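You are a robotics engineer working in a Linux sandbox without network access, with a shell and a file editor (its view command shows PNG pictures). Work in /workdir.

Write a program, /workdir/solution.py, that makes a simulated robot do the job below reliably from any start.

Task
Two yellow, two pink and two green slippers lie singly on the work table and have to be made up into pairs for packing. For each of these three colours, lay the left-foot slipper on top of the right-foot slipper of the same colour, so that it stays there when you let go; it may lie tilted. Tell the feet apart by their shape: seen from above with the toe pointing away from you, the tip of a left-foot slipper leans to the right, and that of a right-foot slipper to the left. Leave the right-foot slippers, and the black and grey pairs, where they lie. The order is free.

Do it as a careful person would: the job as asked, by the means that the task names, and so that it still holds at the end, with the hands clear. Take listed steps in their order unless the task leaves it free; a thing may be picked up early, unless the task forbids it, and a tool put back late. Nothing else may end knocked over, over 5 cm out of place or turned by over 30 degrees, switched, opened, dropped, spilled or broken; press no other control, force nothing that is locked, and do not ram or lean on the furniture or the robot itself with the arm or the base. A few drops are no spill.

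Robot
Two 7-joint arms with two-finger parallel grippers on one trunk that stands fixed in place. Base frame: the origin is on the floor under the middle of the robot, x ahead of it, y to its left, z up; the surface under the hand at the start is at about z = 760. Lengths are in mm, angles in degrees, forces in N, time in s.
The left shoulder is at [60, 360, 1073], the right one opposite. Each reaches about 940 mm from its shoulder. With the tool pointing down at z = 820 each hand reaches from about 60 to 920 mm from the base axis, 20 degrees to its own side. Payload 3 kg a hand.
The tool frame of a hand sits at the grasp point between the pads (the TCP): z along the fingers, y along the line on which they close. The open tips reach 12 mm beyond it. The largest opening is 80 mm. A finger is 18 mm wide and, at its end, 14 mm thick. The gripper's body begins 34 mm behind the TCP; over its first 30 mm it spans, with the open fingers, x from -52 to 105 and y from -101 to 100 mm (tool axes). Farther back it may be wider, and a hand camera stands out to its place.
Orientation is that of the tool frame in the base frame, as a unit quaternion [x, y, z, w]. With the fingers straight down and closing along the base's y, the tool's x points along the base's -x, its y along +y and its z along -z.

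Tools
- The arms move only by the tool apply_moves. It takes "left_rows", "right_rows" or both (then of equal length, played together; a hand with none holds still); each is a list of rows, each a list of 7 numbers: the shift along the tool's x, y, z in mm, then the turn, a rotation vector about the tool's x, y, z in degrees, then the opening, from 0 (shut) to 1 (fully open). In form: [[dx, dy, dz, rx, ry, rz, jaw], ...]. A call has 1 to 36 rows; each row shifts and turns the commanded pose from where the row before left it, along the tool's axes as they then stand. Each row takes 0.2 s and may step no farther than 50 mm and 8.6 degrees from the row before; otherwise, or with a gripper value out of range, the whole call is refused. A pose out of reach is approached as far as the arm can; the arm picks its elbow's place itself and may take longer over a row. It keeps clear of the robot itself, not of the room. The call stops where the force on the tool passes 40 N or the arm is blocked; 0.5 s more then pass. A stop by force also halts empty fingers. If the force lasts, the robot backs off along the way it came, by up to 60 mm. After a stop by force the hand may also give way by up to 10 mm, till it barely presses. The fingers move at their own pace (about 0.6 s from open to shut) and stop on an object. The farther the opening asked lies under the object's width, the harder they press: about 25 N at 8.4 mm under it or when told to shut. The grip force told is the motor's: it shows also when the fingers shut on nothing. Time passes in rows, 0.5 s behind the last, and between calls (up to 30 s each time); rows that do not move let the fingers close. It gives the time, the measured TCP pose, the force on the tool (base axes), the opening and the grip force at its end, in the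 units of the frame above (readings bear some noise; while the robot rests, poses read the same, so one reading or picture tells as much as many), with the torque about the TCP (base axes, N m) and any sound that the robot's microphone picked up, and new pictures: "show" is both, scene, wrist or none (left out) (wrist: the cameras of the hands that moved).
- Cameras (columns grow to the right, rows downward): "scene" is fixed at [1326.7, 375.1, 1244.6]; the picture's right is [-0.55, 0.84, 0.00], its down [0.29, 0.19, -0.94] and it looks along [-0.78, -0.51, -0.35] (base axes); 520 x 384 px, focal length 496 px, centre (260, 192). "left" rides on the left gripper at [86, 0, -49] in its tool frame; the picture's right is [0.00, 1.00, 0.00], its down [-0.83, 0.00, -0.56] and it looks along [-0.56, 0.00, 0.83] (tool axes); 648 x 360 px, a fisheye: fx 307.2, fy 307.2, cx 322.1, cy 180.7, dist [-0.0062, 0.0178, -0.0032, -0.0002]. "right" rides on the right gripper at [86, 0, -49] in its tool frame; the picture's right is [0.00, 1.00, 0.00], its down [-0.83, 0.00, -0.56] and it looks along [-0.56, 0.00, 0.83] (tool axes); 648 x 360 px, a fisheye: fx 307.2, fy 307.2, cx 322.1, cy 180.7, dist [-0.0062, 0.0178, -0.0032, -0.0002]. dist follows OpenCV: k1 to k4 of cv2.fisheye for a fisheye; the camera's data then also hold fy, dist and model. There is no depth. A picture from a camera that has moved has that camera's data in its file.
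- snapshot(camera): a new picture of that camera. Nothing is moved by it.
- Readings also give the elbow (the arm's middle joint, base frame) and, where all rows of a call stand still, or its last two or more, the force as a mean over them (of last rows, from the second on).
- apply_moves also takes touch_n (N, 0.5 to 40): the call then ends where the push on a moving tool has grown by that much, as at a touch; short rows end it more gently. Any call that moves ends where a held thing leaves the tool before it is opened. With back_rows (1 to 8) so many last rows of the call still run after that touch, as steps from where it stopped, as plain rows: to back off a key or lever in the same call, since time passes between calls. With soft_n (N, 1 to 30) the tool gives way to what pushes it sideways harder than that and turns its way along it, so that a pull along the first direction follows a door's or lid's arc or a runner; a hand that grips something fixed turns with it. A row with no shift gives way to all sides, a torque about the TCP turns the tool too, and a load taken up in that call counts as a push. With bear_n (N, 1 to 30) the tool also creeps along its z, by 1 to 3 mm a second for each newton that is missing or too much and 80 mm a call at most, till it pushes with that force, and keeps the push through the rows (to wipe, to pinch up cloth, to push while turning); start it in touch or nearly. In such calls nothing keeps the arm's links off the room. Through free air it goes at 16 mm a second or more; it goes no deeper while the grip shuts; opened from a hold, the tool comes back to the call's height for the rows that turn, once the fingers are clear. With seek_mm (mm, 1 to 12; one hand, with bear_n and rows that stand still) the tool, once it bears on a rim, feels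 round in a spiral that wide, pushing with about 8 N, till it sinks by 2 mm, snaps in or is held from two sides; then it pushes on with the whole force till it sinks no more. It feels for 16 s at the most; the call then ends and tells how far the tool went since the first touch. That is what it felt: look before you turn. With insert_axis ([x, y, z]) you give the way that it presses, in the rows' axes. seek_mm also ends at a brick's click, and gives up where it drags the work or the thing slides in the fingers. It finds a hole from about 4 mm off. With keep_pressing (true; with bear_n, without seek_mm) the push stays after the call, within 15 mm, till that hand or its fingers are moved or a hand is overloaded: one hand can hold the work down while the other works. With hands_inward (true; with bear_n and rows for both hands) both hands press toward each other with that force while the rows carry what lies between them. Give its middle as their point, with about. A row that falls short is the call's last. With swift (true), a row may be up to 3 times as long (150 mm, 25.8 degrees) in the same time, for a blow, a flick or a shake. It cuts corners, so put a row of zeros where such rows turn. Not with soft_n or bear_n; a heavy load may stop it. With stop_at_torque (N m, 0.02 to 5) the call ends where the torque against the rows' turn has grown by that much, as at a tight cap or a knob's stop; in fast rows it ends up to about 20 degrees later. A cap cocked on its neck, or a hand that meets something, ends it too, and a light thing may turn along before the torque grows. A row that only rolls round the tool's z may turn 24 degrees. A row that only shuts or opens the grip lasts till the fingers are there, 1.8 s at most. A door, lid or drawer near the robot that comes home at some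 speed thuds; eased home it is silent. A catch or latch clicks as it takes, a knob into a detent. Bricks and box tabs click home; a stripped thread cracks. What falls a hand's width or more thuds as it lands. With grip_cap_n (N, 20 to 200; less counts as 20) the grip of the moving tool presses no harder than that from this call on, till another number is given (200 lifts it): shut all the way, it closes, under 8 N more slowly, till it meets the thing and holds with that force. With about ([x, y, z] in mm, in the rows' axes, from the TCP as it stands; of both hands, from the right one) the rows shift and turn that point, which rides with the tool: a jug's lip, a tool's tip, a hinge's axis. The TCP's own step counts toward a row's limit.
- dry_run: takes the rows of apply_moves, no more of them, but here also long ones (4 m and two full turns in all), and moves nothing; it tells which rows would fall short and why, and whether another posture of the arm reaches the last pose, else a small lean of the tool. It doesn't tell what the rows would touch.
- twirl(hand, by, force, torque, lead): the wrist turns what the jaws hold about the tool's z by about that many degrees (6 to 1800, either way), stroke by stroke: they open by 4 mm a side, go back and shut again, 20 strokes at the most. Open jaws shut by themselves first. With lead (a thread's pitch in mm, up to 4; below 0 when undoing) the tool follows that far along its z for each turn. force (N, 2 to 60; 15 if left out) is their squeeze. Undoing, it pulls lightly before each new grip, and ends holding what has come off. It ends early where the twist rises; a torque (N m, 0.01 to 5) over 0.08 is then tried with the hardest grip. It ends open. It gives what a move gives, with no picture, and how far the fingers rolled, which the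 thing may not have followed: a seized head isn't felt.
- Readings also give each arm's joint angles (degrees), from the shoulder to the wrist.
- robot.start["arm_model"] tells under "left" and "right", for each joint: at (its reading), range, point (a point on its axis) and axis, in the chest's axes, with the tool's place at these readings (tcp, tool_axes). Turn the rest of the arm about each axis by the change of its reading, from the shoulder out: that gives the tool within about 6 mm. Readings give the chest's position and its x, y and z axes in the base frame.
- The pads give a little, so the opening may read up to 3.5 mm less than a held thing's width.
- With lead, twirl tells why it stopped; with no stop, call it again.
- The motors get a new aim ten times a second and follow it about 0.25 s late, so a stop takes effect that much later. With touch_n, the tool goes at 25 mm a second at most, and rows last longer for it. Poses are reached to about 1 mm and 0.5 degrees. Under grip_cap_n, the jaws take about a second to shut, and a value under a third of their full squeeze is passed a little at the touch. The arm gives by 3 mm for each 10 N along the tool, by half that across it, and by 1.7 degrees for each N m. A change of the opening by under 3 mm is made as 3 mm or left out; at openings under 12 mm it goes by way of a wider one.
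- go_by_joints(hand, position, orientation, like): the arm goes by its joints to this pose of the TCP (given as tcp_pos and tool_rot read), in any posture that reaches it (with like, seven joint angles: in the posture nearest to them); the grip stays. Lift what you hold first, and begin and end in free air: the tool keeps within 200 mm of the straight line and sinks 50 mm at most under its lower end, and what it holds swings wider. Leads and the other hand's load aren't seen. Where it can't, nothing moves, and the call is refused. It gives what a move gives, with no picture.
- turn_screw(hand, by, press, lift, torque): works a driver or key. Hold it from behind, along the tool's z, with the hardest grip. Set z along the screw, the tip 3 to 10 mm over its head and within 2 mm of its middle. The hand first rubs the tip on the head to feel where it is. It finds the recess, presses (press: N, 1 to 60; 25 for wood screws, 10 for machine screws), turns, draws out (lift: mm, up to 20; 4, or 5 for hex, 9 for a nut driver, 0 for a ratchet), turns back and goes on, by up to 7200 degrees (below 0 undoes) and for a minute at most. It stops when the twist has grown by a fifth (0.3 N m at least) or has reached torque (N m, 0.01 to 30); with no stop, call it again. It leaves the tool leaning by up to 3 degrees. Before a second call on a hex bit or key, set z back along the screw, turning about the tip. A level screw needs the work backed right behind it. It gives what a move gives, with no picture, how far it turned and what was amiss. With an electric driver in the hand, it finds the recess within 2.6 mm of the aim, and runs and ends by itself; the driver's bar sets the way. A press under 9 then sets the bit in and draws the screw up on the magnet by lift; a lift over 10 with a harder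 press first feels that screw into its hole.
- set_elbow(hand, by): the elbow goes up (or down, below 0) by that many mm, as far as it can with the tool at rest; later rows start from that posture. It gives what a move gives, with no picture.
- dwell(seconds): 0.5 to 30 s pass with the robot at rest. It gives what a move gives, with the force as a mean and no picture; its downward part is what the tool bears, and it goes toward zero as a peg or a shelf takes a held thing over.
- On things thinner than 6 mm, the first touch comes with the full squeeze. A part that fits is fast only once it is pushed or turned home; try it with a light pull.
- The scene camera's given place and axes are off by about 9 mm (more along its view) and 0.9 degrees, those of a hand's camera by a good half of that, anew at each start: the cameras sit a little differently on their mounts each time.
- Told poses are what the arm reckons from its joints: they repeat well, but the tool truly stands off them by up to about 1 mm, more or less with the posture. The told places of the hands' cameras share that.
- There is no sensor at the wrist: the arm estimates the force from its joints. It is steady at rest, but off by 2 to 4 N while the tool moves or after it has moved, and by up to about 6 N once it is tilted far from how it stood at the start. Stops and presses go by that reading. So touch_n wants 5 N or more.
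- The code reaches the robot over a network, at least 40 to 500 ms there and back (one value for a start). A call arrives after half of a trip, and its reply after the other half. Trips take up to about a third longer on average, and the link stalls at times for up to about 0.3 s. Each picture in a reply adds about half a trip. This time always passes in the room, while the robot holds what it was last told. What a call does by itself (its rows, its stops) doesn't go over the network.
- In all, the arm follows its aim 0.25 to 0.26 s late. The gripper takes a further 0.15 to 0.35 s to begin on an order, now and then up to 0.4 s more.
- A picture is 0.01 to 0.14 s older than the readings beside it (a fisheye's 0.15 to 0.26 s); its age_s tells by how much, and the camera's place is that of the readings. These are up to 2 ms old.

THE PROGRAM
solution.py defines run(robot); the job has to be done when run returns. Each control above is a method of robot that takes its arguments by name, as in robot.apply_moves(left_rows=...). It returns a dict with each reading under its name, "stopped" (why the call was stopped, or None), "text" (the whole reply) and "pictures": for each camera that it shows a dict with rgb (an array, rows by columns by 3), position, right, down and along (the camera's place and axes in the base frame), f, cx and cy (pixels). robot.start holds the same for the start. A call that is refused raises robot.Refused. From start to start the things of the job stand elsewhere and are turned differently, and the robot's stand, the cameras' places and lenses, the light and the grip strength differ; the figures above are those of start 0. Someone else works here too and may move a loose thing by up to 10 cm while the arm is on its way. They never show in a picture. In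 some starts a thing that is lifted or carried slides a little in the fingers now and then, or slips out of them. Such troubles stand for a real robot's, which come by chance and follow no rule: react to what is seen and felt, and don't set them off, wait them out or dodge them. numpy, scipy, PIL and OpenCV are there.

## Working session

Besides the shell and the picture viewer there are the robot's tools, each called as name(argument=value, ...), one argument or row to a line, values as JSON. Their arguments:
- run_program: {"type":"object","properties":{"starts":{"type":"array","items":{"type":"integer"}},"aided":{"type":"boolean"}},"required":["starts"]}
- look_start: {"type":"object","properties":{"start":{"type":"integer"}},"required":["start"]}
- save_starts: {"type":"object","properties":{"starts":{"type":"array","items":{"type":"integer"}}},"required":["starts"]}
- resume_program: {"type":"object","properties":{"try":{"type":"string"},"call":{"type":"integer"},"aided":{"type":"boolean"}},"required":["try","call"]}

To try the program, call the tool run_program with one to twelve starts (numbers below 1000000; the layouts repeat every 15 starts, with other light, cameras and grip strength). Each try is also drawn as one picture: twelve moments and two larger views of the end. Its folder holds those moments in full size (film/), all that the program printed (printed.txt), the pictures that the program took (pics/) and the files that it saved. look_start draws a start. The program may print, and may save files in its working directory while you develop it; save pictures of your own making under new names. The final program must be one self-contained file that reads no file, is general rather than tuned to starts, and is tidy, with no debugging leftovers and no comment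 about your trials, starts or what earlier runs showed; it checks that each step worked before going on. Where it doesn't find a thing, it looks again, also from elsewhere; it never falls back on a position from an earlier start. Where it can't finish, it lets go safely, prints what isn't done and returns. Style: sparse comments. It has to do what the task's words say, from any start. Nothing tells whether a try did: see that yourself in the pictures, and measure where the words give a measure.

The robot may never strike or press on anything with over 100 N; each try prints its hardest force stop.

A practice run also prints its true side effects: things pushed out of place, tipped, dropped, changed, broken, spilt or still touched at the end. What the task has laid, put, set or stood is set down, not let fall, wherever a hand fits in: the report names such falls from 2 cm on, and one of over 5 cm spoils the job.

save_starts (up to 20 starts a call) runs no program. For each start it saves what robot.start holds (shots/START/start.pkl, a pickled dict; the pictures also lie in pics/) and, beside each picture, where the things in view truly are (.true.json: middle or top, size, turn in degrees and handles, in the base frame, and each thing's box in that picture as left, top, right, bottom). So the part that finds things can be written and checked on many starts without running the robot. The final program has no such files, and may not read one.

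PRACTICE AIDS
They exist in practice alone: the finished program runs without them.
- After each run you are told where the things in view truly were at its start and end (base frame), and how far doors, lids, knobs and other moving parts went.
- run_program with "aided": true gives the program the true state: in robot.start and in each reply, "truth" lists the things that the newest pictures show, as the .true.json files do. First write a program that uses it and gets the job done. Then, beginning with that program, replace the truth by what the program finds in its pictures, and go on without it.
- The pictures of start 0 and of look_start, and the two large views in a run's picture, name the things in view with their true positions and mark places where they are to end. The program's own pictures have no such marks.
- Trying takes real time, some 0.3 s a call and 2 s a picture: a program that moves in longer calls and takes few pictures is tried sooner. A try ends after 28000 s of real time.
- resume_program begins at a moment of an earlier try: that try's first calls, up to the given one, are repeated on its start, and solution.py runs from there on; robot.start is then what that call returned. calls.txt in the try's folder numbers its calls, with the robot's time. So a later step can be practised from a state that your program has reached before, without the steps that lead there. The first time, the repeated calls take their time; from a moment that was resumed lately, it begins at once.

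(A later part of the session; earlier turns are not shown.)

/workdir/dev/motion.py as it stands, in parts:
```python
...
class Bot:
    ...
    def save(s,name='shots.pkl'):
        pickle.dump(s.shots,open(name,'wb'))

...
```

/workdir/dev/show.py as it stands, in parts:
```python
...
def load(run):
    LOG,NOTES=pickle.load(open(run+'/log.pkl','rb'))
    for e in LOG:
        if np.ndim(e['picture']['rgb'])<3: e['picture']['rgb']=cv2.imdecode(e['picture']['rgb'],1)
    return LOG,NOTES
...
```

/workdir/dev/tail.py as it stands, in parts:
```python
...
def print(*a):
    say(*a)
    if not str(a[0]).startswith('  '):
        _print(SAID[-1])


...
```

View /workdir/tmp/m.png

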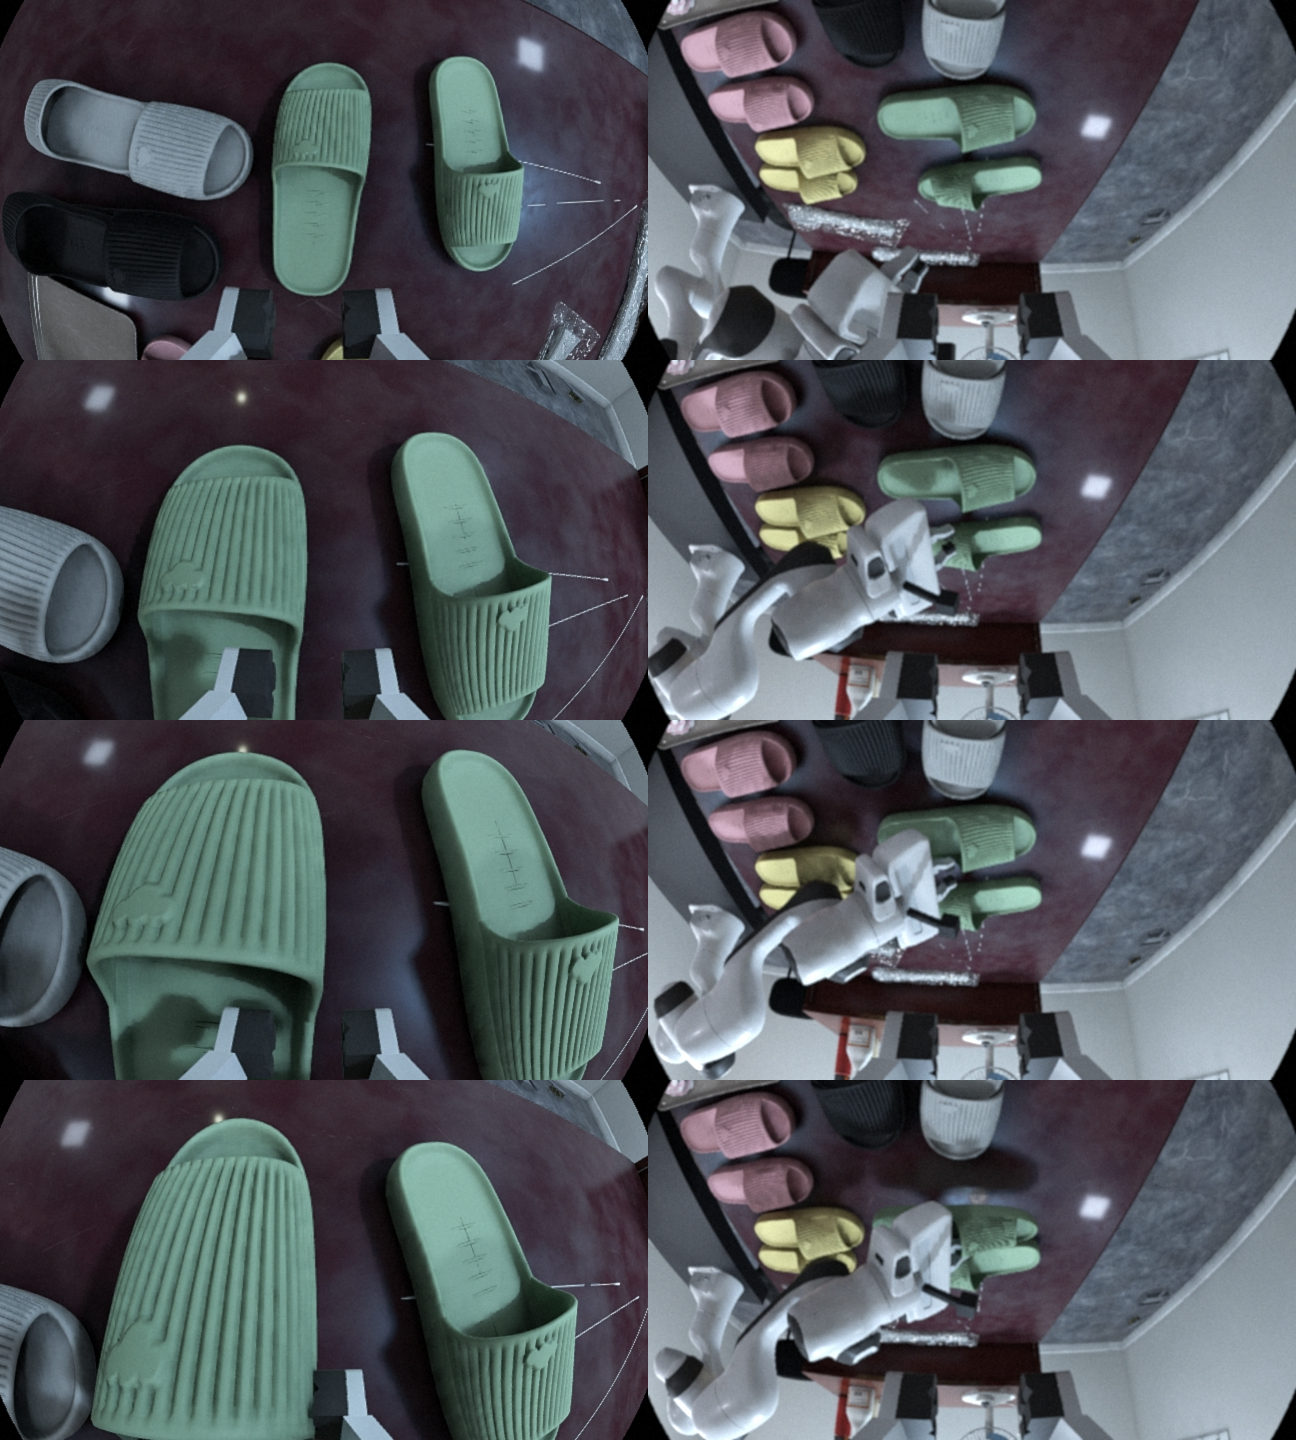

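```bash
cd /workdir && cat > solution.py <<'EOF'
def run(robot):
    s = robot.start
    print(s.get('stopped'))
    print({k: s[k] for k in s if k.startswith('right') or k == 't'})
    robot.snapshot(camera='right')
    robot.snapshot(camera='left')
    robot.snapshot(camera='scene')
EOF
```

```text
(no output)
```

resume_program(
  try="035_start90412",
  call=175,
)

```text
start 90412: the program ran to its end; ended at 269 s after 3 calls; force stops 1, the hardest at 82 N; side effects: none; picture: runs/037_start90412/film.png
truly, at the start (base frame, mm): yellow left-foot slipper middle [483.0, -5.0, 798.0], turned -81.0 degrees; yellow right-foot slipper middle [456.0, -113.0, 798.0], turned -85.0 degrees; pink left-foot slipper middle [390.0, 239.0, 796.0], turned -84.0 degrees; pink right-foot slipper middle [403.0, 114.0, 796.0], turned -84.0 degrees; green left-foot slipper middle [800.0, 126.0, 800.0], turned 101.0 degrees; green right-foot slipper middle [848.0, -46.0, 801.0], turned 114.0 degrees; black right-foot slipper middle [610.0, 340.0, 801.0], turned -168.0 degrees; loop tie middle [504.0, -309.0, 782.0]; loop tie middle [505.0, -302.0, 778.0]; loop tie middle [504.0, -310.0, 783.0]; loop tie middle [501.0, -298.0, 776.0]; black left-foot slipper middle [587.0, 450.0, 832.0], turned 12.0 degrees; loop tie middle [500.0, -315.0, 783.0]; loop tie middle [499.0, -319.0, 783.0]; loop tie middle [500.0, -321.0, 783.0]; loop tie middle [500.0, -326.0, 782.0]
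truly, at the end (base frame, mm): yellow left-foot slipper middle [483.0, -5.0, 798.0], turned -81.0 degrees; yellow right-foot slipper middle [456.0, -113.0, 798.0], turned -85.0 degrees; pink left-foot slipper middle [390.0, 239.0, 796.0], turned -84.0 degrees; pink right-foot slipper middle [403.0, 114.0, 796.0], turned -84.0 degrees; green left-foot slipper middle [774.0, 127.0, 800.0], turned -77.0 degrees; green right-foot slipper middle [848.0, -46.0, 801.0], turned 114.0 degrees; grey right-foot slipper middle [753.0, 338.0, 800.0], turned -177.0 degrees; loop tie middle [881.0, -144.0, 760.0]; black right-foot slipper middle [610.0, 340.0, 801.0], turned -168.0 degrees; loop tie middle [846.0, -222.0, 760.0]; grey left-foot slipper middle [748.0, 445.0, 829.0], turned 3.0 degrees; black left-foot slipper middle [587.0, 450.0, 832.0], turned 12.0 degrees; loop tie middle [807.0, -309.0, 760.0]
stopped in row 5 (right hand): the arm was blocked; the commanded pose is now the measured one
{'t': 268.1, 'right_tcp_pos': [786.4, 87.0, 815.5], 'right_tool_rot': [0.893, 0.138, 0.427, 0.032], 'right_wrist_force': [-0.4, -1.8, -1.9], 'right_torque': [0.02, -0.3, -0.04], 'right_opening': 22.0, 'right_finger_force': 0.0, 'right_joint angles': [54.5, 72.3, -36.6, 68.9, -18.1, 4.9, -125.9], 'right_elbow': [286.8, -126.8, 1106.1], "right joints allow a turn about the tool's z of": [300.0, -110.0]}
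```

```bash
cd /workdir && ls runs/037_start90412/pics | tail -8; python - <<'EOF'
from PIL import Image
import glob
d='/workdir/runs/037_start90412/pics/'
s=sorted(glob.glob(d+'*_scene.png'))[-1]; l=sorted(glob.glob(d+'*_left.png'))[-1]
W=Image.new('RGB',(1296,768+720))
W.paste(Image.open(s).resize((1040,768),Image.LANCZOS),(0,0))
W.paste(Image.open(l).resize((1296,720),Image.LANCZOS),(0,768))
W.save('/workdir/tmp/m.png')
EOF
python - <<'EOF'
import pickle,glob,pprint
f=sorted(glob.glob('/workdir/shots/*/start.pkl'))[0]
s=pickle.load(open(f,'rb'))
pprint.pprint(s['arm_model'],width=200)
print([k for k in s])
EOF
cat dev/t14.py
```

```text
208_right.json
208_right.png
209_left.json
209_left.png
210_scene.json
210_scene.png
{'left': {'at': [8.27, -16.11, 7.9, 129.82, 2.4, 66.14, 14.89],
          'axis': [[0.0, 0.0, -1.0], [0.1438, 0.9896, 0.0], [0.2746, -0.0399, -0.9607], [0.2732, 0.9612, 0.0382], [-0.884, 0.2352, 0.4041], [0.257, 0.9664, -0.0002], [-0.0003, 0.0003, 1.0]],
          'point': [[60.0, 360.0, 0.0], [60.0, 360.0, 0.0], [-26.8, 372.6, 303.6], [49.3, 350.1, 326.3], [420.0, 247.9, 246.5], [420.0, 247.9, 246.5], [505.1, 225.2, 139.5]],
          'range': [[-164.0, 164.0], [-99.0, 99.0], [-164.0, 164.0], [6.0, 174.0], [-164.0, 164.0], [-33.0, 179.0], [-209.0, 119.0]],
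          'slides': [False, False, False, False, False, False, False],
          'tcp': [505.1, 225.2, 39.5],
          'tool_axes': [[-1.0, 0.0001, -0.0003], [0.0001, 1.0, -0.0003], [0.0003, -0.0003, -1.0]]},
 'right': {'at': [4.2, -14.93, 3.82, 129.75, 1.07, 65.17, 7.44],
           'axis': [[0.0, 0.0, 1.0], [-0.0733, 0.9973, 0.0], [-0.2569, -0.0189, 0.9662], [-0.1373, 0.9904, -0.0172], [0.8998, 0.1174, -0.4203], [-0.1295, 0.9916, -0.0002], [-0.0003, -0.0003, -1.0]],
           'point': [[60.0, -360.0, 0.0], [60.0, -360.0, 0.0], [-21.2, -366.0, 305.3], [57.7, -354.7, 326.5], [437.4, -303.5, 240.0], [437.4, -303.5, 240.0], [524.6, -292.2, 133.0]],
           'range': [[-164.0, 164.0], [-99.0, 99.0], [-164.0, 164.0], [6.0, 174.0], [-164.0, 164.0], [-33.0, 179.0], [-209.0, 119.0]],
           'slides': [False, False, False, False, False, False, False],
           'tcp': [524.6, -292.2, 33.0],
           'tool_axes': [[-1.0, -0.0001, 0.0003], [-0.0001, 1.0, -0.0003], [-0.0003, -0.0003, -1.0]]}}
['stopped', 'text', 't', 'left_tcp_pos', 'left_tool_rot', 'left_wrist_force', 'left_torque', 'left_opening', 'left_finger_force', 'left_joint angles', 'left_elbow', 'right_tcp_pos', 'right_tool_rot', 'right_wrist_force', 'right_torque', 'right_opening', 'right_finger_force', 'right_joint angles', 'right_elbow', 'chest position', 'chest axes', 'pictures', 'arm_model']
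import sys,pickle,numpy as np
np.set_printoptions(precision=0,suppress=True,linewidth=200)
RG=np.array([[-164.0, 164.0], [-99.0, 99.0], [-164.0, 164.0], [6.0, 174.0], [-164.0, 164.0], [-33.0, 179.0], [-209.0, 119.]])
full=sys.argv[1]=='-v'
for run in sys.argv[1+full:]:
    LOG,_=pickle.load(open(run+'/log.pkl','rb'))
    out=[]
    for h in ('left','right'):
        J=np.array([e['state'][h+'_joint angles'] for e in LOG])
        m=np.minimum(J-RG[:,0],RG[:,1]-J).min(0)
        out.append('%s %s end %s'%(h[0],m,J[-1][:3]))
        if full and h=='right':
            last=None
            for i,(e,j) in enumerate(zip(LOG,J)):
                if last is None or np.abs(j-last).max()>8: print(i,round(e['t']),j,np.array(e['state'][h+'_tcp_pos']),np.array(e['state'][h+'_elbow'])); last=j
    print(run[-8:],' | '.join(out))
```

View /workdir/tmp/m.png

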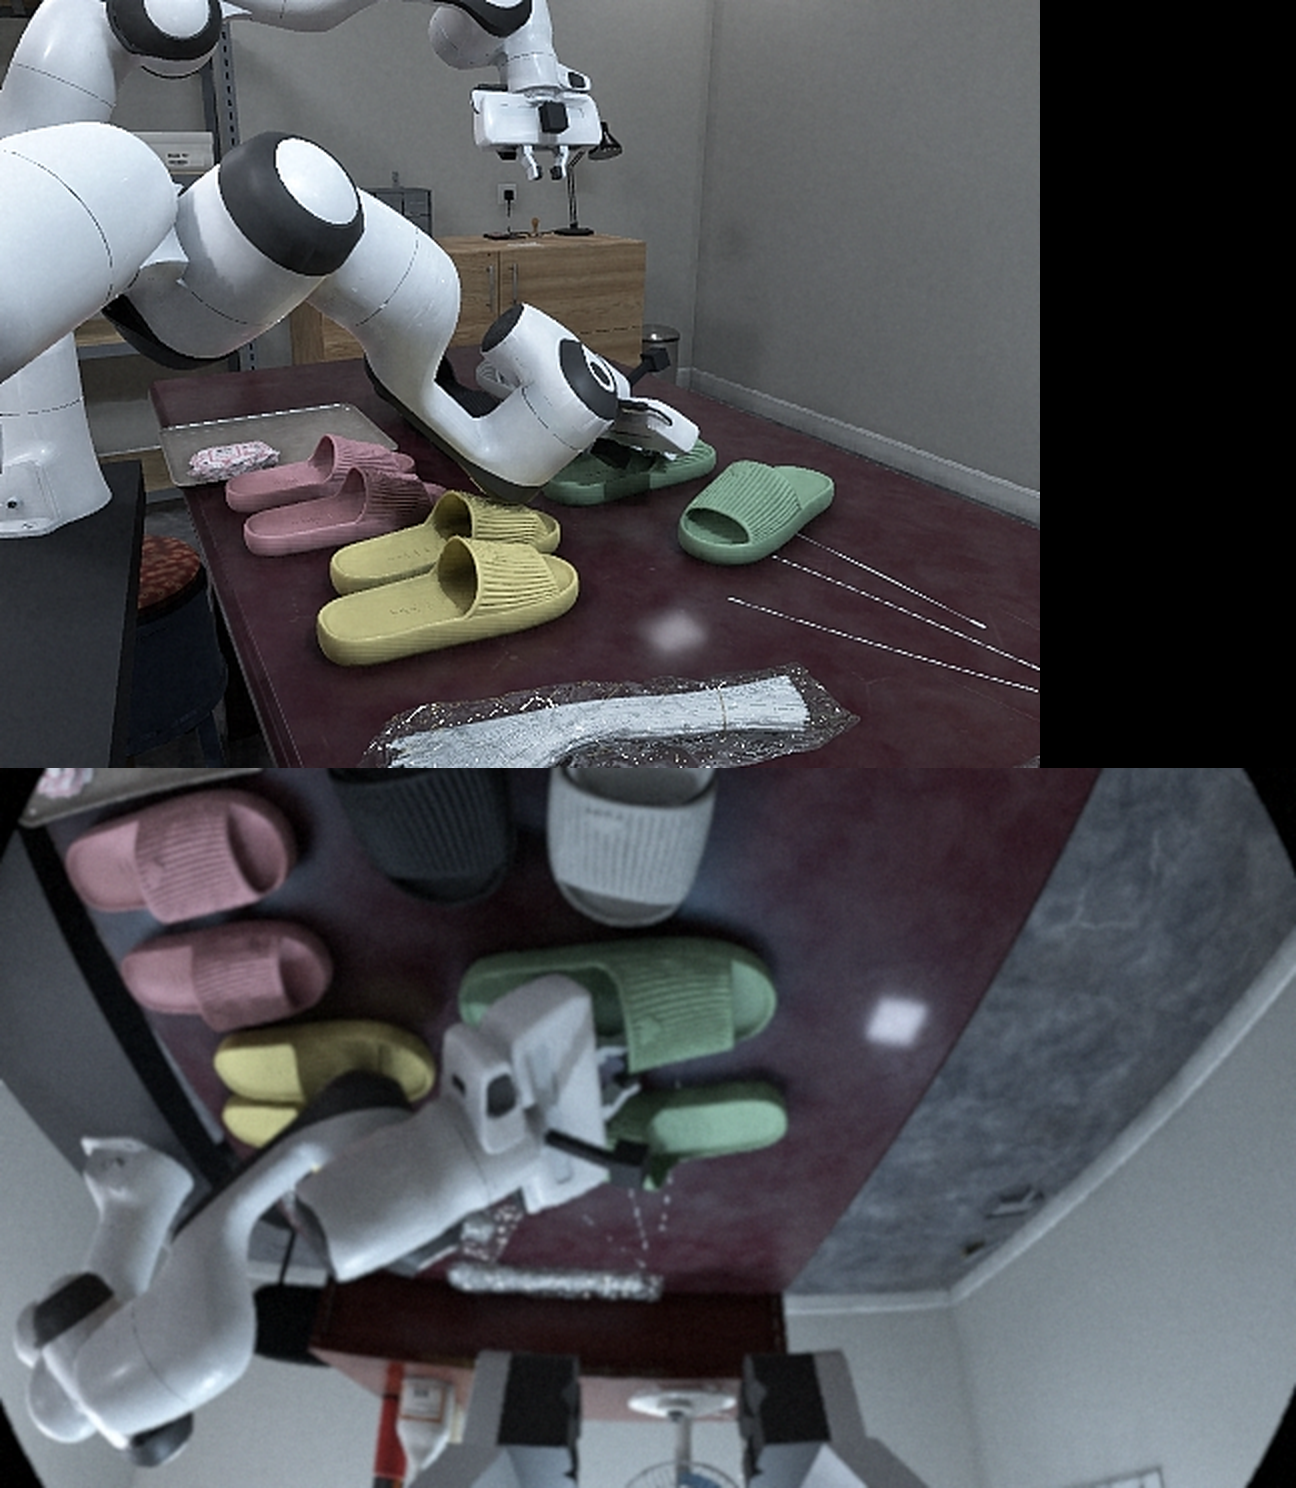

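resume_program(
  try="035_start90412",
  call=174,
)

```text
start 90412: the program ran to its end; ended at 267 s after 3 calls; force stops 1, the hardest at 82 N; side effects: none; picture: runs/038_start90412/film.png
truly, at the start (base frame, mm): yellow left-foot slipper middle [483.0, -5.0, 798.0], turned -81.0 degrees; yellow right-foot slipper middle [456.0, -113.0, 798.0], turned -85.0 degrees; pink left-foot slipper middle [390.0, 239.0, 796.0], turned -84.0 degrees; pink right-foot slipper middle [403.0, 114.0, 796.0], turned -84.0 degrees; green left-foot slipper middle [800.0, 126.0, 800.0], turned 101.0 degrees; green right-foot slipper middle [848.0, -46.0, 801.0], turned 114.0 degrees; black right-foot slipper middle [610.0, 340.0, 801.0], turned -168.0 degrees; loop tie middle [504.0, -309.0, 782.0]; loop tie middle [505.0, -302.0, 778.0]; loop tie middle [504.0, -310.0, 783.0]; loop tie middle [501.0, -298.0, 776.0]; black left-foot slipper middle [587.0, 450.0, 832.0], turned 12.0 degrees; loop tie middle [500.0, -315.0, 783.0]; loop tie middle [499.0, -319.0, 783.0]; loop tie middle [500.0, -321.0, 783.0]; loop tie middle [500.0, -326.0, 782.0]
truly, at the end (base frame, mm): yellow left-foot slipper middle [483.0, -5.0, 798.0], turned -81.0 degrees; yellow right-foot slipper middle [456.0, -113.0, 798.0], turned -85.0 degrees; pink left-foot slipper middle [390.0, 239.0, 796.0], turned -84.0 degrees; pink right-foot slipper middle [403.0, 114.0, 796.0], turned -84.0 degrees; green left-foot slipper middle [774.0, 127.0, 800.0], turned -77.0 degrees; green right-foot slipper middle [848.0, -46.0, 801.0], turned 114.0 degrees; grey right-foot slipper middle [753.0, 338.0, 800.0], turned -177.0 degrees; loop tie middle [881.0, -144.0,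 760.0]; black right-foot slipper middle [610.0, 340.0, 801.0], turned -168.0 degrees; loop tie middle [846.0, -222.0, 760.0]; grey left-foot slipper middle [748.0, 445.0, 829.0], turned 3.0 degrees; black left-foot slipper middle [587.0, 450.0, 832.0], turned 12.0 degrees; loop tie middle [807.0, -309.0, 760.0]
None
{'t': 266.5, 'right_tcp_pos': [771.2, 85.0, 826.3], 'right_tool_rot': [0.893, 0.139, 0.426, 0.035], 'right_wrist_force': [0.3, -1.6, -2.8], 'right_torque': [-0.15, -0.28, -0.03], 'right_opening': 22.0, 'right_finger_force': 0.0, 'right_joint angles': [57.3, 68.7, -37.8, 75.0, -21.6, 3.7, -122.7], 'right_elbow': [274.8, -119.8, 1127.1], "right joints allow a turn about the tool's z of": [300.0, -110.0]}
```

resume_program(
  try="035_start90412",
  call=94,
)

```text
start 90412: the program ran to its end; ended at 146 s after 3 calls; force stops 0; side effects: none; picture: runs/039_start90412/film.png
truly, at the start (base frame, mm): yellow left-foot slipper middle [483.0, -5.0, 798.0], turned -81.0 degrees; yellow right-foot slipper middle [456.0, -113.0, 798.0], turned -85.0 degrees; pink left-foot slipper middle [390.0, 239.0, 796.0], turned -84.0 degrees; pink right-foot slipper middle [403.0, 114.0, 796.0], turned -84.0 degrees; green left-foot slipper middle [800.0, 126.0, 800.0], turned 101.0 degrees; green right-foot slipper middle [848.0, -46.0, 801.0], turned 114.0 degrees; black right-foot slipper middle [610.0, 340.0, 801.0], turned -168.0 degrees; loop tie middle [504.0, -309.0, 782.0]; loop tie middle [505.0, -302.0, 778.0]; loop tie middle [504.0, -310.0, 783.0]; loop tie middle [501.0, -298.0, 776.0]; black left-foot slipper middle [587.0, 450.0, 832.0], turned 12.0 degrees; loop tie middle [500.0, -315.0, 783.0]; loop tie middle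 [499.0, -319.0, 783.0]; loop tie middle [500.0, -321.0, 783.0]; loop tie middle [500.0, -326.0, 782.0]
truly, at the end (base frame, mm): yellow left-foot slipper middle [483.0, -5.0, 798.0], turned -81.0 degrees; yellow right-foot slipper middle [456.0, -113.0, 798.0], turned -85.0 degrees; pink left-foot slipper middle [390.0, 239.0, 796.0], turned -84.0 degrees; pink right-foot slipper middle [403.0, 114.0, 796.0], turned -84.0 degrees; green left-foot slipper middle [887.0, 131.0, 800.0], turned -65.0 degrees; green right-foot slipper middle [848.0, -46.0, 801.0], turned 114.0 degrees; loop tie middle [881.0, -144.0, 760.0]; grey right-foot slipper middle [753.0, 338.0, 800.0], turned -177.0 degrees; loop tie middle [846.0, -222.0, 760.0]; black right-foot slipper middle [610.0, 340.0, 801.0], turned -168.0 degrees; grey left-foot slipper middle [748.0, 445.0, 829.0], turned 3.0 degrees; black left-foot slipper middle [587.0, 450.0, 832.0], turned 12.0 degrees; loop tie middle [807.0, -309.0, 760.0]
stopped in row 7 (right hand): the held thing left the tool; the commanded pose is now the measured one
{'t': 145.8, 'right_tcp_pos': [802.6, 67.9, 906.2], 'right_tool_rot': [0.905, 0.108, 0.409, 0.049], 'right_wrist_force': [-0.1, -1.0, -0.8], 'right_torque': [0.02, -0.07, -0.16], 'right_opening': 0.0, 'right_finger_force': 32.4, 'right_joint angles': [44.2, 57.6, -21.2, 70.8, -38.8, 17.0, -120.8], 'right_elbow': [300.8, -166.8, 1178.1], "right joints allow a turn about the tool's z of": [290.0, -100.0]}
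```

resume_program(
  try="035_start90412",
  call=89,
)

```text
start 90412: the program ran to its end; ended at 141 s after 3 calls; force stops 0; side effects: green left is still touched; picture: runs/040_start90412/film.png
truly, at the start (base frame, mm): yellow left-foot slipper middle [483.0, -5.0, 798.0], turned -81.0 degrees; yellow right-foot slipper middle [456.0, -113.0, 798.0], turned -85.0 degrees; pink left-foot slipper middle [390.0, 239.0, 796.0], turned -84.0 degrees; pink right-foot slipper middle [403.0, 114.0, 796.0], turned -84.0 degrees; green left-foot slipper middle [800.0, 126.0, 800.0], turned 101.0 degrees; green right-foot slipper middle [848.0, -46.0, 801.0], turned 114.0 degrees; black right-foot slipper middle [610.0, 340.0, 801.0], turned -168.0 degrees; loop tie middle [504.0, -309.0, 782.0]; loop tie middle [505.0, -302.0, 778.0]; loop tie middle [504.0, -310.0, 783.0]; loop tie middle [501.0, -298.0, 776.0]; black left-foot slipper middle [587.0, 450.0, 832.0], turned 12.0 degrees; loop tie middle [500.0, -315.0, 783.0]; loop tie middle [499.0, -319.0, 783.0]; loop tie middle [500.0, -321.0, 783.0]; loop tie middle [500.0, -326.0, 782.0]
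truly, at the end (base frame, mm): yellow left-foot slipper middle [483.0, -5.0, 798.0], turned -81.0 degrees; yellow right-foot slipper middle [456.0, -113.0, 798.0], turned -85.0 degrees; pink left-foot slipper middle [390.0, 239.0, 796.0], turned -84.0 degrees; pink right-foot slipper middle [403.0, 114.0, 796.0], turned -84.0 degrees; green left-foot slipper middle [776.0, 128.0, 850.0], turned -82.0 degrees; green right-foot slipper middle [848.0, -46.0, 801.0], turned 114.0 degrees; grey right-foot slipper middle [753.0, 338.0, 800.0], turned -177.0 degrees; loop tie middle [881.0, -144.0, 760.0]; black right-foot slipper middle [610.0, 340.0, 801.0], turned -168.0 degrees; loop tie middle [846.0, -222.0, 760.0]; grey left-foot slipper middle [748.0, 445.0, 829.0], turned 3.0 degrees; black left-foot slipper middle [587.0, 450.0, 832.0], turned 12.0 degrees; loop tie middle [807.0, -309.0, 760.0]
None
{'t': 140.6, 'right_tcp_pos': [793.3, 86.0, 857.5], 'right_tool_rot': [0.898, 0.094, 0.426, 0.054], 'right_wrist_force': [0.9, -2.0, -4.4], 'right_torque': [-0.14, -0.32, -0.05], 'right_opening': 4.4, 'right_finger_force': 41.9, 'right_joint angles': [48.6, 64.8, -26.8, 66.9, -39.6, 15.9, -111.9], 'right_elbow': [297.8, -146.8, 1141.1], "right joints allow a turn about the tool's z of": [290.0, -100.0]}
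```

```bash
cd /workdir && cat > solution.py <<'EOF'
def run(robot):
    s = robot.start
    print(s.get('stopped'))
    print({k: s[k] for k in s if k.startswith(('right_', 'left_')) or k == 't'})
    robot.snapshot(camera='right')
    robot.snapshot(camera='left')
    robot.snapshot(camera='scene')
EOF
```

```text
(no output)
```

resume_program(
  try="035_start90412",
  call=153,
)

```text
start 90412: the program ran to its end; ended at 242 s after 3 calls; force stops 0; side effects: green left is still touched; picture: runs/041_start90412/film.png
truly, at the start (base frame, mm): yellow left-foot slipper middle [483.0, -5.0, 798.0], turned -81.0 degrees; yellow right-foot slipper middle [456.0, -113.0, 798.0], turned -85.0 degrees; pink left-foot slipper middle [390.0, 239.0, 796.0], turned -84.0 degrees; pink right-foot slipper middle [403.0, 114.0, 796.0], turned -84.0 degrees; green left-foot slipper middle [800.0, 126.0, 800.0], turned 101.0 degrees; green right-foot slipper middle [848.0, -46.0, 801.0], turned 114.0 degrees; black right-foot slipper middle [610.0, 340.0, 801.0], turned -168.0 degrees; loop tie middle [504.0, -309.0, 782.0]; loop tie middle [505.0, -302.0, 778.0]; loop tie middle [504.0, -310.0, 783.0]; loop tie middle [501.0, -298.0, 776.0]; black left-foot slipper middle [587.0, 450.0, 832.0], turned 12.0 degrees; loop tie middle [500.0, -315.0, 783.0]; loop tie middle [499.0, -319.0, 783.0]; loop tie middle [500.0, -321.0, 783.0]; loop tie middle [500.0, -326.0, 782.0]
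truly, at the end (base frame, mm): yellow left-foot slipper middle [483.0, -5.0, 798.0], turned -81.0 degrees; yellow right-foot slipper middle [456.0, -113.0, 798.0], turned -85.0 degrees; pink left-foot slipper middle [390.0, 239.0, 796.0], turned -84.0 degrees; pink right-foot slipper middle [403.0, 114.0, 796.0], turned -84.0 degrees; green left-foot slipper middle [770.0, -498.0, 1182.0], turned -174.0 degrees; green right-foot slipper middle [848.0, -46.0, 801.0], turned 114.0 degrees; grey right-foot slipper middle [753.0, 338.0, 800.0], turned -177.0 degrees; spray bottle middle [535.0, -752.0, 1055.0], turned 16.0 degrees; sponge middle [687.0, -756.0, 936.0]; black right-foot slipper middle [610.0, 340.0, 801.0], turned -168.0 degrees; grey left-foot slipper middle [748.0, 445.0, 829.0], turned 3.0 degrees; loop tie middle [743.0, -509.0, 783.0]; loop tie middle [744.0, -500.0, 783.0]; loop tie middle [743.0, -519.0, 783.0]; loop tie middle [881.0, -144.0, 760.0]; desk fan middle [1038.0, -733.0, 1119.0], turned -154.0 degrees
truly, parts that move: desk fan vanes turns from 0 (shut) to 180 (open) degrees: -0 at the start, -0 to -0 on the way, -0 at the end; desk fan speed dial turns from 0 (shut) to 120 (open) degrees: 0 at the start, 0 to 0 on the way, 0 at the end
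None
{'t': 241.8, 'left_tcp_pos': [729.9, 119.3, 1026.4], 'left_tool_rot': [0.955, 0.035, 0.293, -0.012], 'left_wrist_force': [-1.4, -0.4, 1.4], 'left_torque': [0.06, -0.02, -0.02], 'left_opening': 26.0, 'left_finger_force': 0.1, 'left_joint angles': [0.5, 21.5, 21.3, 107.2, -47.0, 28.0, -120.1], 'left_elbow': [247.0, 328.1, 1339.0], 'right_tcp_pos': [728.4, -516.3, 1184.6], 'right_tool_rot': [0.786, -0.611, -0.075, 0.059], 'right_wrist_force': [1.0, -0.3, -1.4], 'right_torque': [-0.11, 0.3, -0.11], 'right_opening': 4.2, 'right_finger_force': 41.9, 'right_joint angles': [-10.6, 47.7, -5.2, 27.3, 1.1, 115.7, -118.4], 'right_elbow': [342.8, -420.8, 1225.1]}
```

```bash
cd /workdir && python - <<'EOF'
from PIL import Image
import json,glob
d='/workdir/runs/035_start90412/pics/'
names=['151_left','152_right','159_left','160_right','164_left','165_right','170_left','171_right']
W=Image.new('RGB',(1296,360*4))
for i,n in enumerate(names):
    W.paste(Image.open(d+n+'.png'),((i%2)*648,(i//2)*360))
W.save('/workdir/tmp/m.png')
for f in sorted(glob.glob(d+'*.json')):
    n=f.split('/')[-1]
    if 105<int(n[:3])<200 and 'scene' not in n:
        j=json.load(open(f)); print(n,j['position'],j['along'])
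EOF
```

```text
108_right.json [808.6, 104.1, 952.9] [0.2927, -0.1338, -0.9468]
109_left.json [736.2, 471.8, 1169.4] [0.1428, -0.7949, -0.5896]
118_left.json [480.3, 150.9, 1170.4] [-0.2427, -0.0017, -0.9702]
122_left.json [740.0, 149.3, 1170.3] [0.0993, 0.0017, -0.995]
127_right.json [480.9, -151.4, 1169.1] [-0.2498, 0.0009, -0.9683]
130_right.json [739.4, -150.5, 1169.6] [0.1043, 0.0001, -0.9945]
134_left.json [428.9, 478.5, 1149.0] [0.1123, -0.6211, -0.7757]
135_right.json [429.4, -479.5, 1150.4] [0.1078, 0.6225, -0.7752]
141_left.json [886.3, 130.8, 1121.5] [-0.0002, -0.0022, -1.0]
142_right.json [762.8, -245.9, 1074.2] [0.2746, 0.7657, -0.5817]
146_left.json [897.9, 161.8, 979.2] [0.014, 0.2029, -0.9791]
147_right.json [762.8, -246.0, 1074.2] [0.2746, 0.7657, -0.5817]
151_left.json [897.8, 160.5, 924.7] [0.0157, 0.2023, -0.9792]
152_right.json [762.8, -246.0, 1074.2] [0.2746, 0.7656, -0.5817]
159_left.json [915.5, 175.1, 947.9] [0.0197, 0.2008, -0.9795]
160_right.json [762.8, -246.0, 1074.2] [0.2746, 0.7656, -0.5817]
164_left.json [814.6, 153.9, 914.0] [0.0529, 0.2568, -0.965]
165_right.json [762.8, -245.9, 1074.2] [0.2746, 0.7657, -0.5817]
170_left.json [808.5, 150.0, 897.6] [0.0948, 0.2802, -0.9553]
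171_right.json [762.8, -245.9, 1074.2] [0.2745, 0.7657, -0.5817]
178_left.json [774.0, 124.2, 1119.1] [0.0, -0.0013, -1.0]
179_right.json [762.8, -246.0, 1074.2] [0.2746, 0.7657, -0.5817]
187_right.json [772.6, 126.5, 1120.6] [-0.0054, -0.0009, -1.0]
188_left.json [736.3, 471.8, 1166.7] [0.1397, -0.7981, -0.5861]
192_right.json [782.3, 104.1, 980.8] [0.3059, -0.101, -0.9467]
193_left.json [736.3, 471.8, 1166.7] [0.1397, -0.7981, -0.5861]
196_right.json [781.7, 104.7, 925.4] [0.2974, -0.0987, -0.9497]
197_left.json [736.3, 471.7, 1166.7] [0.1397, -0.7981, -0.5861]
```

View /workdir/tmp/m.png

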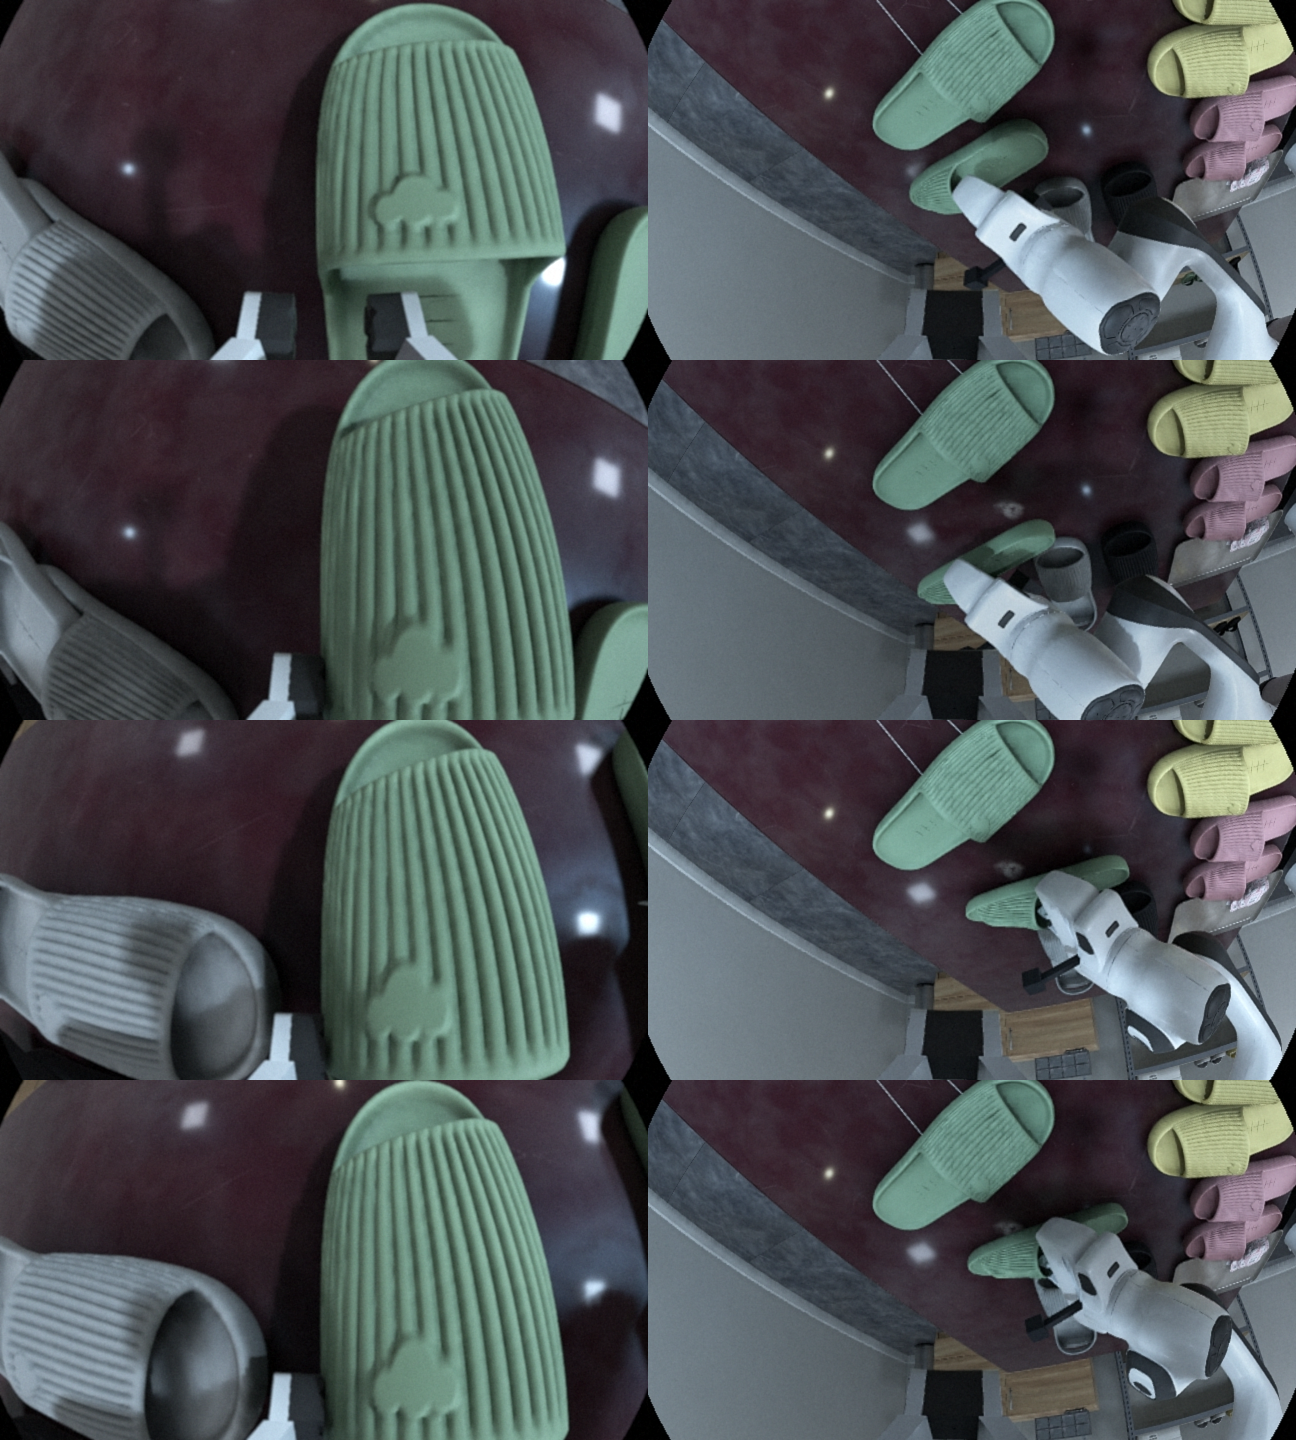

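resume_program(
  try="035_start90412",
  call=145,
)

```text
start 90412: the program ran to its end; ended at 233 s after 3 calls; force stops 0; side effects: green left is still touched; picture: runs/042_start90412/film.png
truly, at the start (base frame, mm): yellow left-foot slipper middle [483.0, -5.0, 798.0], turned -81.0 degrees; yellow right-foot slipper middle [456.0, -113.0, 798.0], turned -85.0 degrees; pink left-foot slipper middle [390.0, 239.0, 796.0], turned -84.0 degrees; pink right-foot slipper middle [403.0, 114.0, 796.0], turned -84.0 degrees; green left-foot slipper middle [800.0, 126.0, 800.0], turned 101.0 degrees; green right-foot slipper middle [848.0, -46.0, 801.0], turned 114.0 degrees; black right-foot slipper middle [610.0, 340.0, 801.0], turned -168.0 degrees; loop tie middle [504.0, -309.0, 782.0]; loop tie middle [505.0, -302.0, 778.0]; loop tie middle [504.0, -310.0, 783.0]; loop tie middle [501.0, -298.0, 776.0]; black left-foot slipper middle [587.0, 450.0, 832.0], turned 12.0 degrees; loop tie middle [500.0, -315.0, 783.0]; loop tie middle [499.0, -319.0, 783.0]; loop tie middle [500.0, -321.0, 783.0]; loop tie middle [500.0, -326.0, 782.0]
truly, at the end (base frame, mm): yellow left-foot slipper middle [483.0, -5.0, 798.0], turned -81.0 degrees; yellow right-foot slipper middle [456.0, -113.0, 798.0], turned -85.0 degrees; pink left-foot slipper middle [390.0, 239.0, 796.0], turned -84.0 degrees; pink right-foot slipper middle [403.0, 114.0, 796.0], turned -84.0 degrees; green left-foot slipper middle [771.0, -499.0, 1183.0], turned -175.0 degrees; green right-foot slipper middle [848.0, -46.0, 801.0], turned 114.0 degrees; grey right-foot slipper middle [753.0, 338.0, 800.0], turned -177.0 degrees; black right-foot slipper middle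 [610.0, 340.0, 801.0], turned -168.0 degrees; grey left-foot slipper middle [748.0, 445.0, 829.0], turned 3.0 degrees; loop tie middle [881.0, -144.0, 760.0]; black left-foot slipper middle [587.0, 450.0, 832.0], turned 12.0 degrees; spray bottle middle [535.0, -752.0, 1055.0], turned 16.0 degrees; sponge middle [687.0, -756.0, 936.0]; loop tie middle [846.0, -222.0, 760.0]; desk fan middle [1038.0, -733.0, 1119.0], turned -154.0 degrees; spare tie bag middle [762.0, -505.0, 777.0]
truly, parts that move: desk fan vanes turns from 0 (shut) to 180 (open) degrees: -0 at the start, -0 to -0 on the way, -0 at the end; desk fan speed dial turns from 0 (shut) to 120 (open) degrees: 0 at the start, 0 to 0 on the way, 0 at the end
None
{'t': 232.3, 'left_tcp_pos': [774.0, 168.6, 802.8], 'left_tool_rot': [0.925, 0.034, 0.346, -0.152], 'left_wrist_force': [0.9, -1.9, -0.1], 'left_torque': [0.25, -0.04, 0.1], 'left_opening': 0.0, 'left_finger_force': 31.2, 'left_joint angles': [11.6, 48.6, 6.4, 92.1, -87.3, 31.6, -85.7], 'left_elbow': [343.0, 292.1, 1221.0], 'right_tcp_pos': [728.6, -516.4, 1184.4], 'right_tool_rot': [0.784, -0.613, -0.075, 0.058], 'right_wrist_force': [1.4, -0.1, -1.5], 'right_torque': [-0.12, 0.25, 0.05], 'right_opening': 4.2, 'right_finger_force': 41.9, 'right_joint angles': [-10.1, 47.7, -7.2, 27.4, 2.8, 115.7, -118.4], 'right_elbow': [342.8, -420.8, 1225.1]}
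```

resume_program(
  try="034_start300",
  call=1,
)

```text
start 300: the program ran to its end; ended at 4 s after 3 calls; force stops 0; side effects: none; picture: runs/043_start300/film.png
truly, at the start (base frame, mm): yellow left-foot slipper middle [512.0, -94.0, 798.0], turned -86.0 degrees; yellow right-foot slipper middle [475.0, -198.0, 798.0], turned -90.0 degrees; pink left-foot slipper middle [440.0, 158.0, 796.0], turned -89.0 degrees; pink right-foot slipper middle [410.0, 42.0, 796.0], turned -86.0 degrees; green left-foot slipper middle [783.0, 3.0, 800.0], turned -89.0 degrees; green right-foot slipper middle [832.0, -167.0, 800.0], turned -94.0 degrees; black right-foot slipper middle [669.0, 239.0, 801.0], turned -173.0 degrees; black left-foot slipper middle [656.0, 351.0, 832.0], turned 7.0 degrees; loop tie middle [505.0, -398.0, 782.0]; loop tie middle [505.0, -399.0, 783.0]; loop tie middle [500.0, -404.0, 783.0]; loop tie middle [506.0, -391.0, 778.0]; loop tie middle [503.0, -387.0, 776.0]; loop tie middle [499.0, -408.0, 783.0]; loop tie middle [499.0, -410.0, 783.0]; loop tie middle [499.0, -414.0, 782.0]
truly, at the end (base frame, mm): yellow left-foot slipper middle [512.0, -94.0, 798.0], turned -86.0 degrees; yellow right-foot slipper middle [475.0, -198.0, 798.0], turned -90.0 degrees; pink left-foot slipper middle [440.0, 158.0, 796.0], turned -89.0 degrees; pink right-foot slipper middle [410.0, 42.0, 796.0], turned -86.0 degrees; green left-foot slipper middle [783.0, 3.0, 800.0], turned -89.0 degrees; green right-foot slipper middle [832.0, -167.0, 800.0], turned -94.0 degrees; loop tie middle [505.0, -398.0, 782.0]; loop tie middle [505.0, -399.0, 783.0]; loop tie middle [500.0, -404.0, 783.0]; loop tie middle [506.0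, -391.0, 778.0]; loop tie middle [503.0, -387.0, 776.0]; loop tie middle [499.0, -408.0, 783.0]; loop tie middle [499.0, -410.0, 783.0]; loop tie middle [499.0, -414.0, 782.0]; loop tie middle [496.0, -418.0, 782.0]; tie bundle middle [497.0, -406.0, 772.0]
None
{'t': 3.2, 'left_tcp_pos': [444.9, 391.9, 1108.4], 'left_tool_rot': [0.643, 0.765, -0.029, 0.032], 'left_wrist_force': [-0.8, -2.5, 0.9], 'left_torque': [0.36, -0.06, 0.02], 'left_opening': 80.1, 'left_finger_force': 0.0, 'left_joint angles': [10.7, -31.6, -15.5, 143.1, -3.4, 67.1, -81.4], 'left_elbow': [-31.9, 400.0, 1384.0], 'right_tcp_pos': [483.6, -286.0, 1069.4], 'right_tool_rot': [0.0, 1.0, 0.0, 0.0], 'right_wrist_force': [0.5, 0.0, -0.3], 'right_torque': [-0.02, 0.09, 0.02], 'right_opening': 80.1, 'right_finger_force': 0.1, 'right_joint angles': [5.0, -20.2, 4.6, 140.3, 1.8, 59.8, 8.4], 'right_elbow': [27.0, -355.9, 1397.9]}
```

resume_program(
  try="035_start90412",
  call=144,
)

```text
start 90412: the program ran to its end; ended at 231 s after 3 calls; force stops 0; side effects: green left is still touched; picture: runs/044_start90412/film.png
truly, at the start (base frame, mm): yellow left-foot slipper middle [483.0, -5.0, 798.0], turned -81.0 degrees; yellow right-foot slipper middle [456.0, -113.0, 798.0], turned -85.0 degrees; pink left-foot slipper middle [390.0, 239.0, 796.0], turned -84.0 degrees; pink right-foot slipper middle [403.0, 114.0, 796.0], turned -84.0 degrees; green left-foot slipper middle [800.0, 126.0, 800.0], turned 101.0 degrees; green right-foot slipper middle [848.0, -46.0, 801.0], turned 114.0 degrees; black right-foot slipper middle [610.0, 340.0, 801.0], turned -168.0 degrees; loop tie middle [504.0, -309.0, 782.0]; loop tie middle [505.0, -302.0, 778.0]; loop tie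 middle [504.0, -310.0, 783.0]; loop tie middle [501.0, -298.0, 776.0]; black left-foot slipper middle [587.0, 450.0, 832.0], turned 12.0 degrees; loop tie middle [500.0, -315.0, 783.0]; loop tie middle [499.0, -319.0, 783.0]; loop tie middle [500.0, -321.0, 783.0]; loop tie middle [500.0, -326.0, 782.0]
truly, at the end (base frame, mm): yellow left-foot slipper middle [483.0, -5.0, 798.0], turned -81.0 degrees; yellow right-foot slipper middle [456.0, -113.0, 798.0], turned -85.0 degrees; pink left-foot slipper middle [390.0, 239.0, 796.0], turned -84.0 degrees; pink right-foot slipper middle [403.0, 114.0, 796.0], turned -84.0 degrees; green left-foot slipper middle [767.0, -505.0, 1184.0], turned -174.0 degrees; green right-foot slipper middle [848.0, -46.0, 801.0], turned 114.0 degrees; grey right-foot slipper middle [753.0, 338.0, 800.0], turned -177.0 degrees; black right-foot slipper middle [610.0, 340.0, 801.0], turned -168.0 degrees; grey left-foot slipper middle [748.0, 445.0, 829.0], turned 3.0 degrees; loop tie middle [881.0, -144.0, 760.0]; spray bottle middle [535.0, -752.0, 1055.0], turned 16.0 degrees; black left-foot slipper middle [587.0, 450.0, 832.0], turned 12.0 degrees; sponge middle [687.0, -756.0, 936.0]; loop tie middle [846.0, -222.0, 760.0]; desk fan middle [1038.0, -733.0, 1119.0], turned -154.0 degrees; spare tie bag middle [762.0, -505.0, 777.0]
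truly, parts that move: desk fan vanes turns from 0 (shut) to 180 (open) degrees: -0 at the start, -0 to -0 on the way, -0 at the end; desk fan speed dial turns from 0 (shut) to 120 (open) degrees: 0 at the start, 0 to 0 on the way, 0 at the end
None
{'t': 230.1, 'left_tcp_pos': [773.9, 169.6, 821.8], 'left_tool_rot': [0.924, 0.036, 0.348, -0.153], 'left_wrist_force': [1.0, -1.6, 1.8], 'left_torque': [0.12, 0.2, 0.13], 'left_opening': 0.0, 'left_finger_force': 31.2, 'left_joint angles': [11.8, 46.2, 6.2, 93.6, -85.9, 31.8, -86.7], 'left_elbow': [337.0, 293.1, 1233.0], 'right_tcp_pos': [725.7, -522.8, 1187.1], 'right_tool_rot': [0.786, -0.611, -0.074, 0.06], 'right_wrist_force': [1.1, 0.2, -1.5], 'right_torque': [-0.15, 0.28, 0.05], 'right_opening': 4.2, 'right_finger_force': 41.9, 'right_joint angles': [-10.0, 47.9, -9.3, 26.7, 3.9, 116.2, -119.7], 'right_elbow': [341.8, -422.8, 1224.1]}
```

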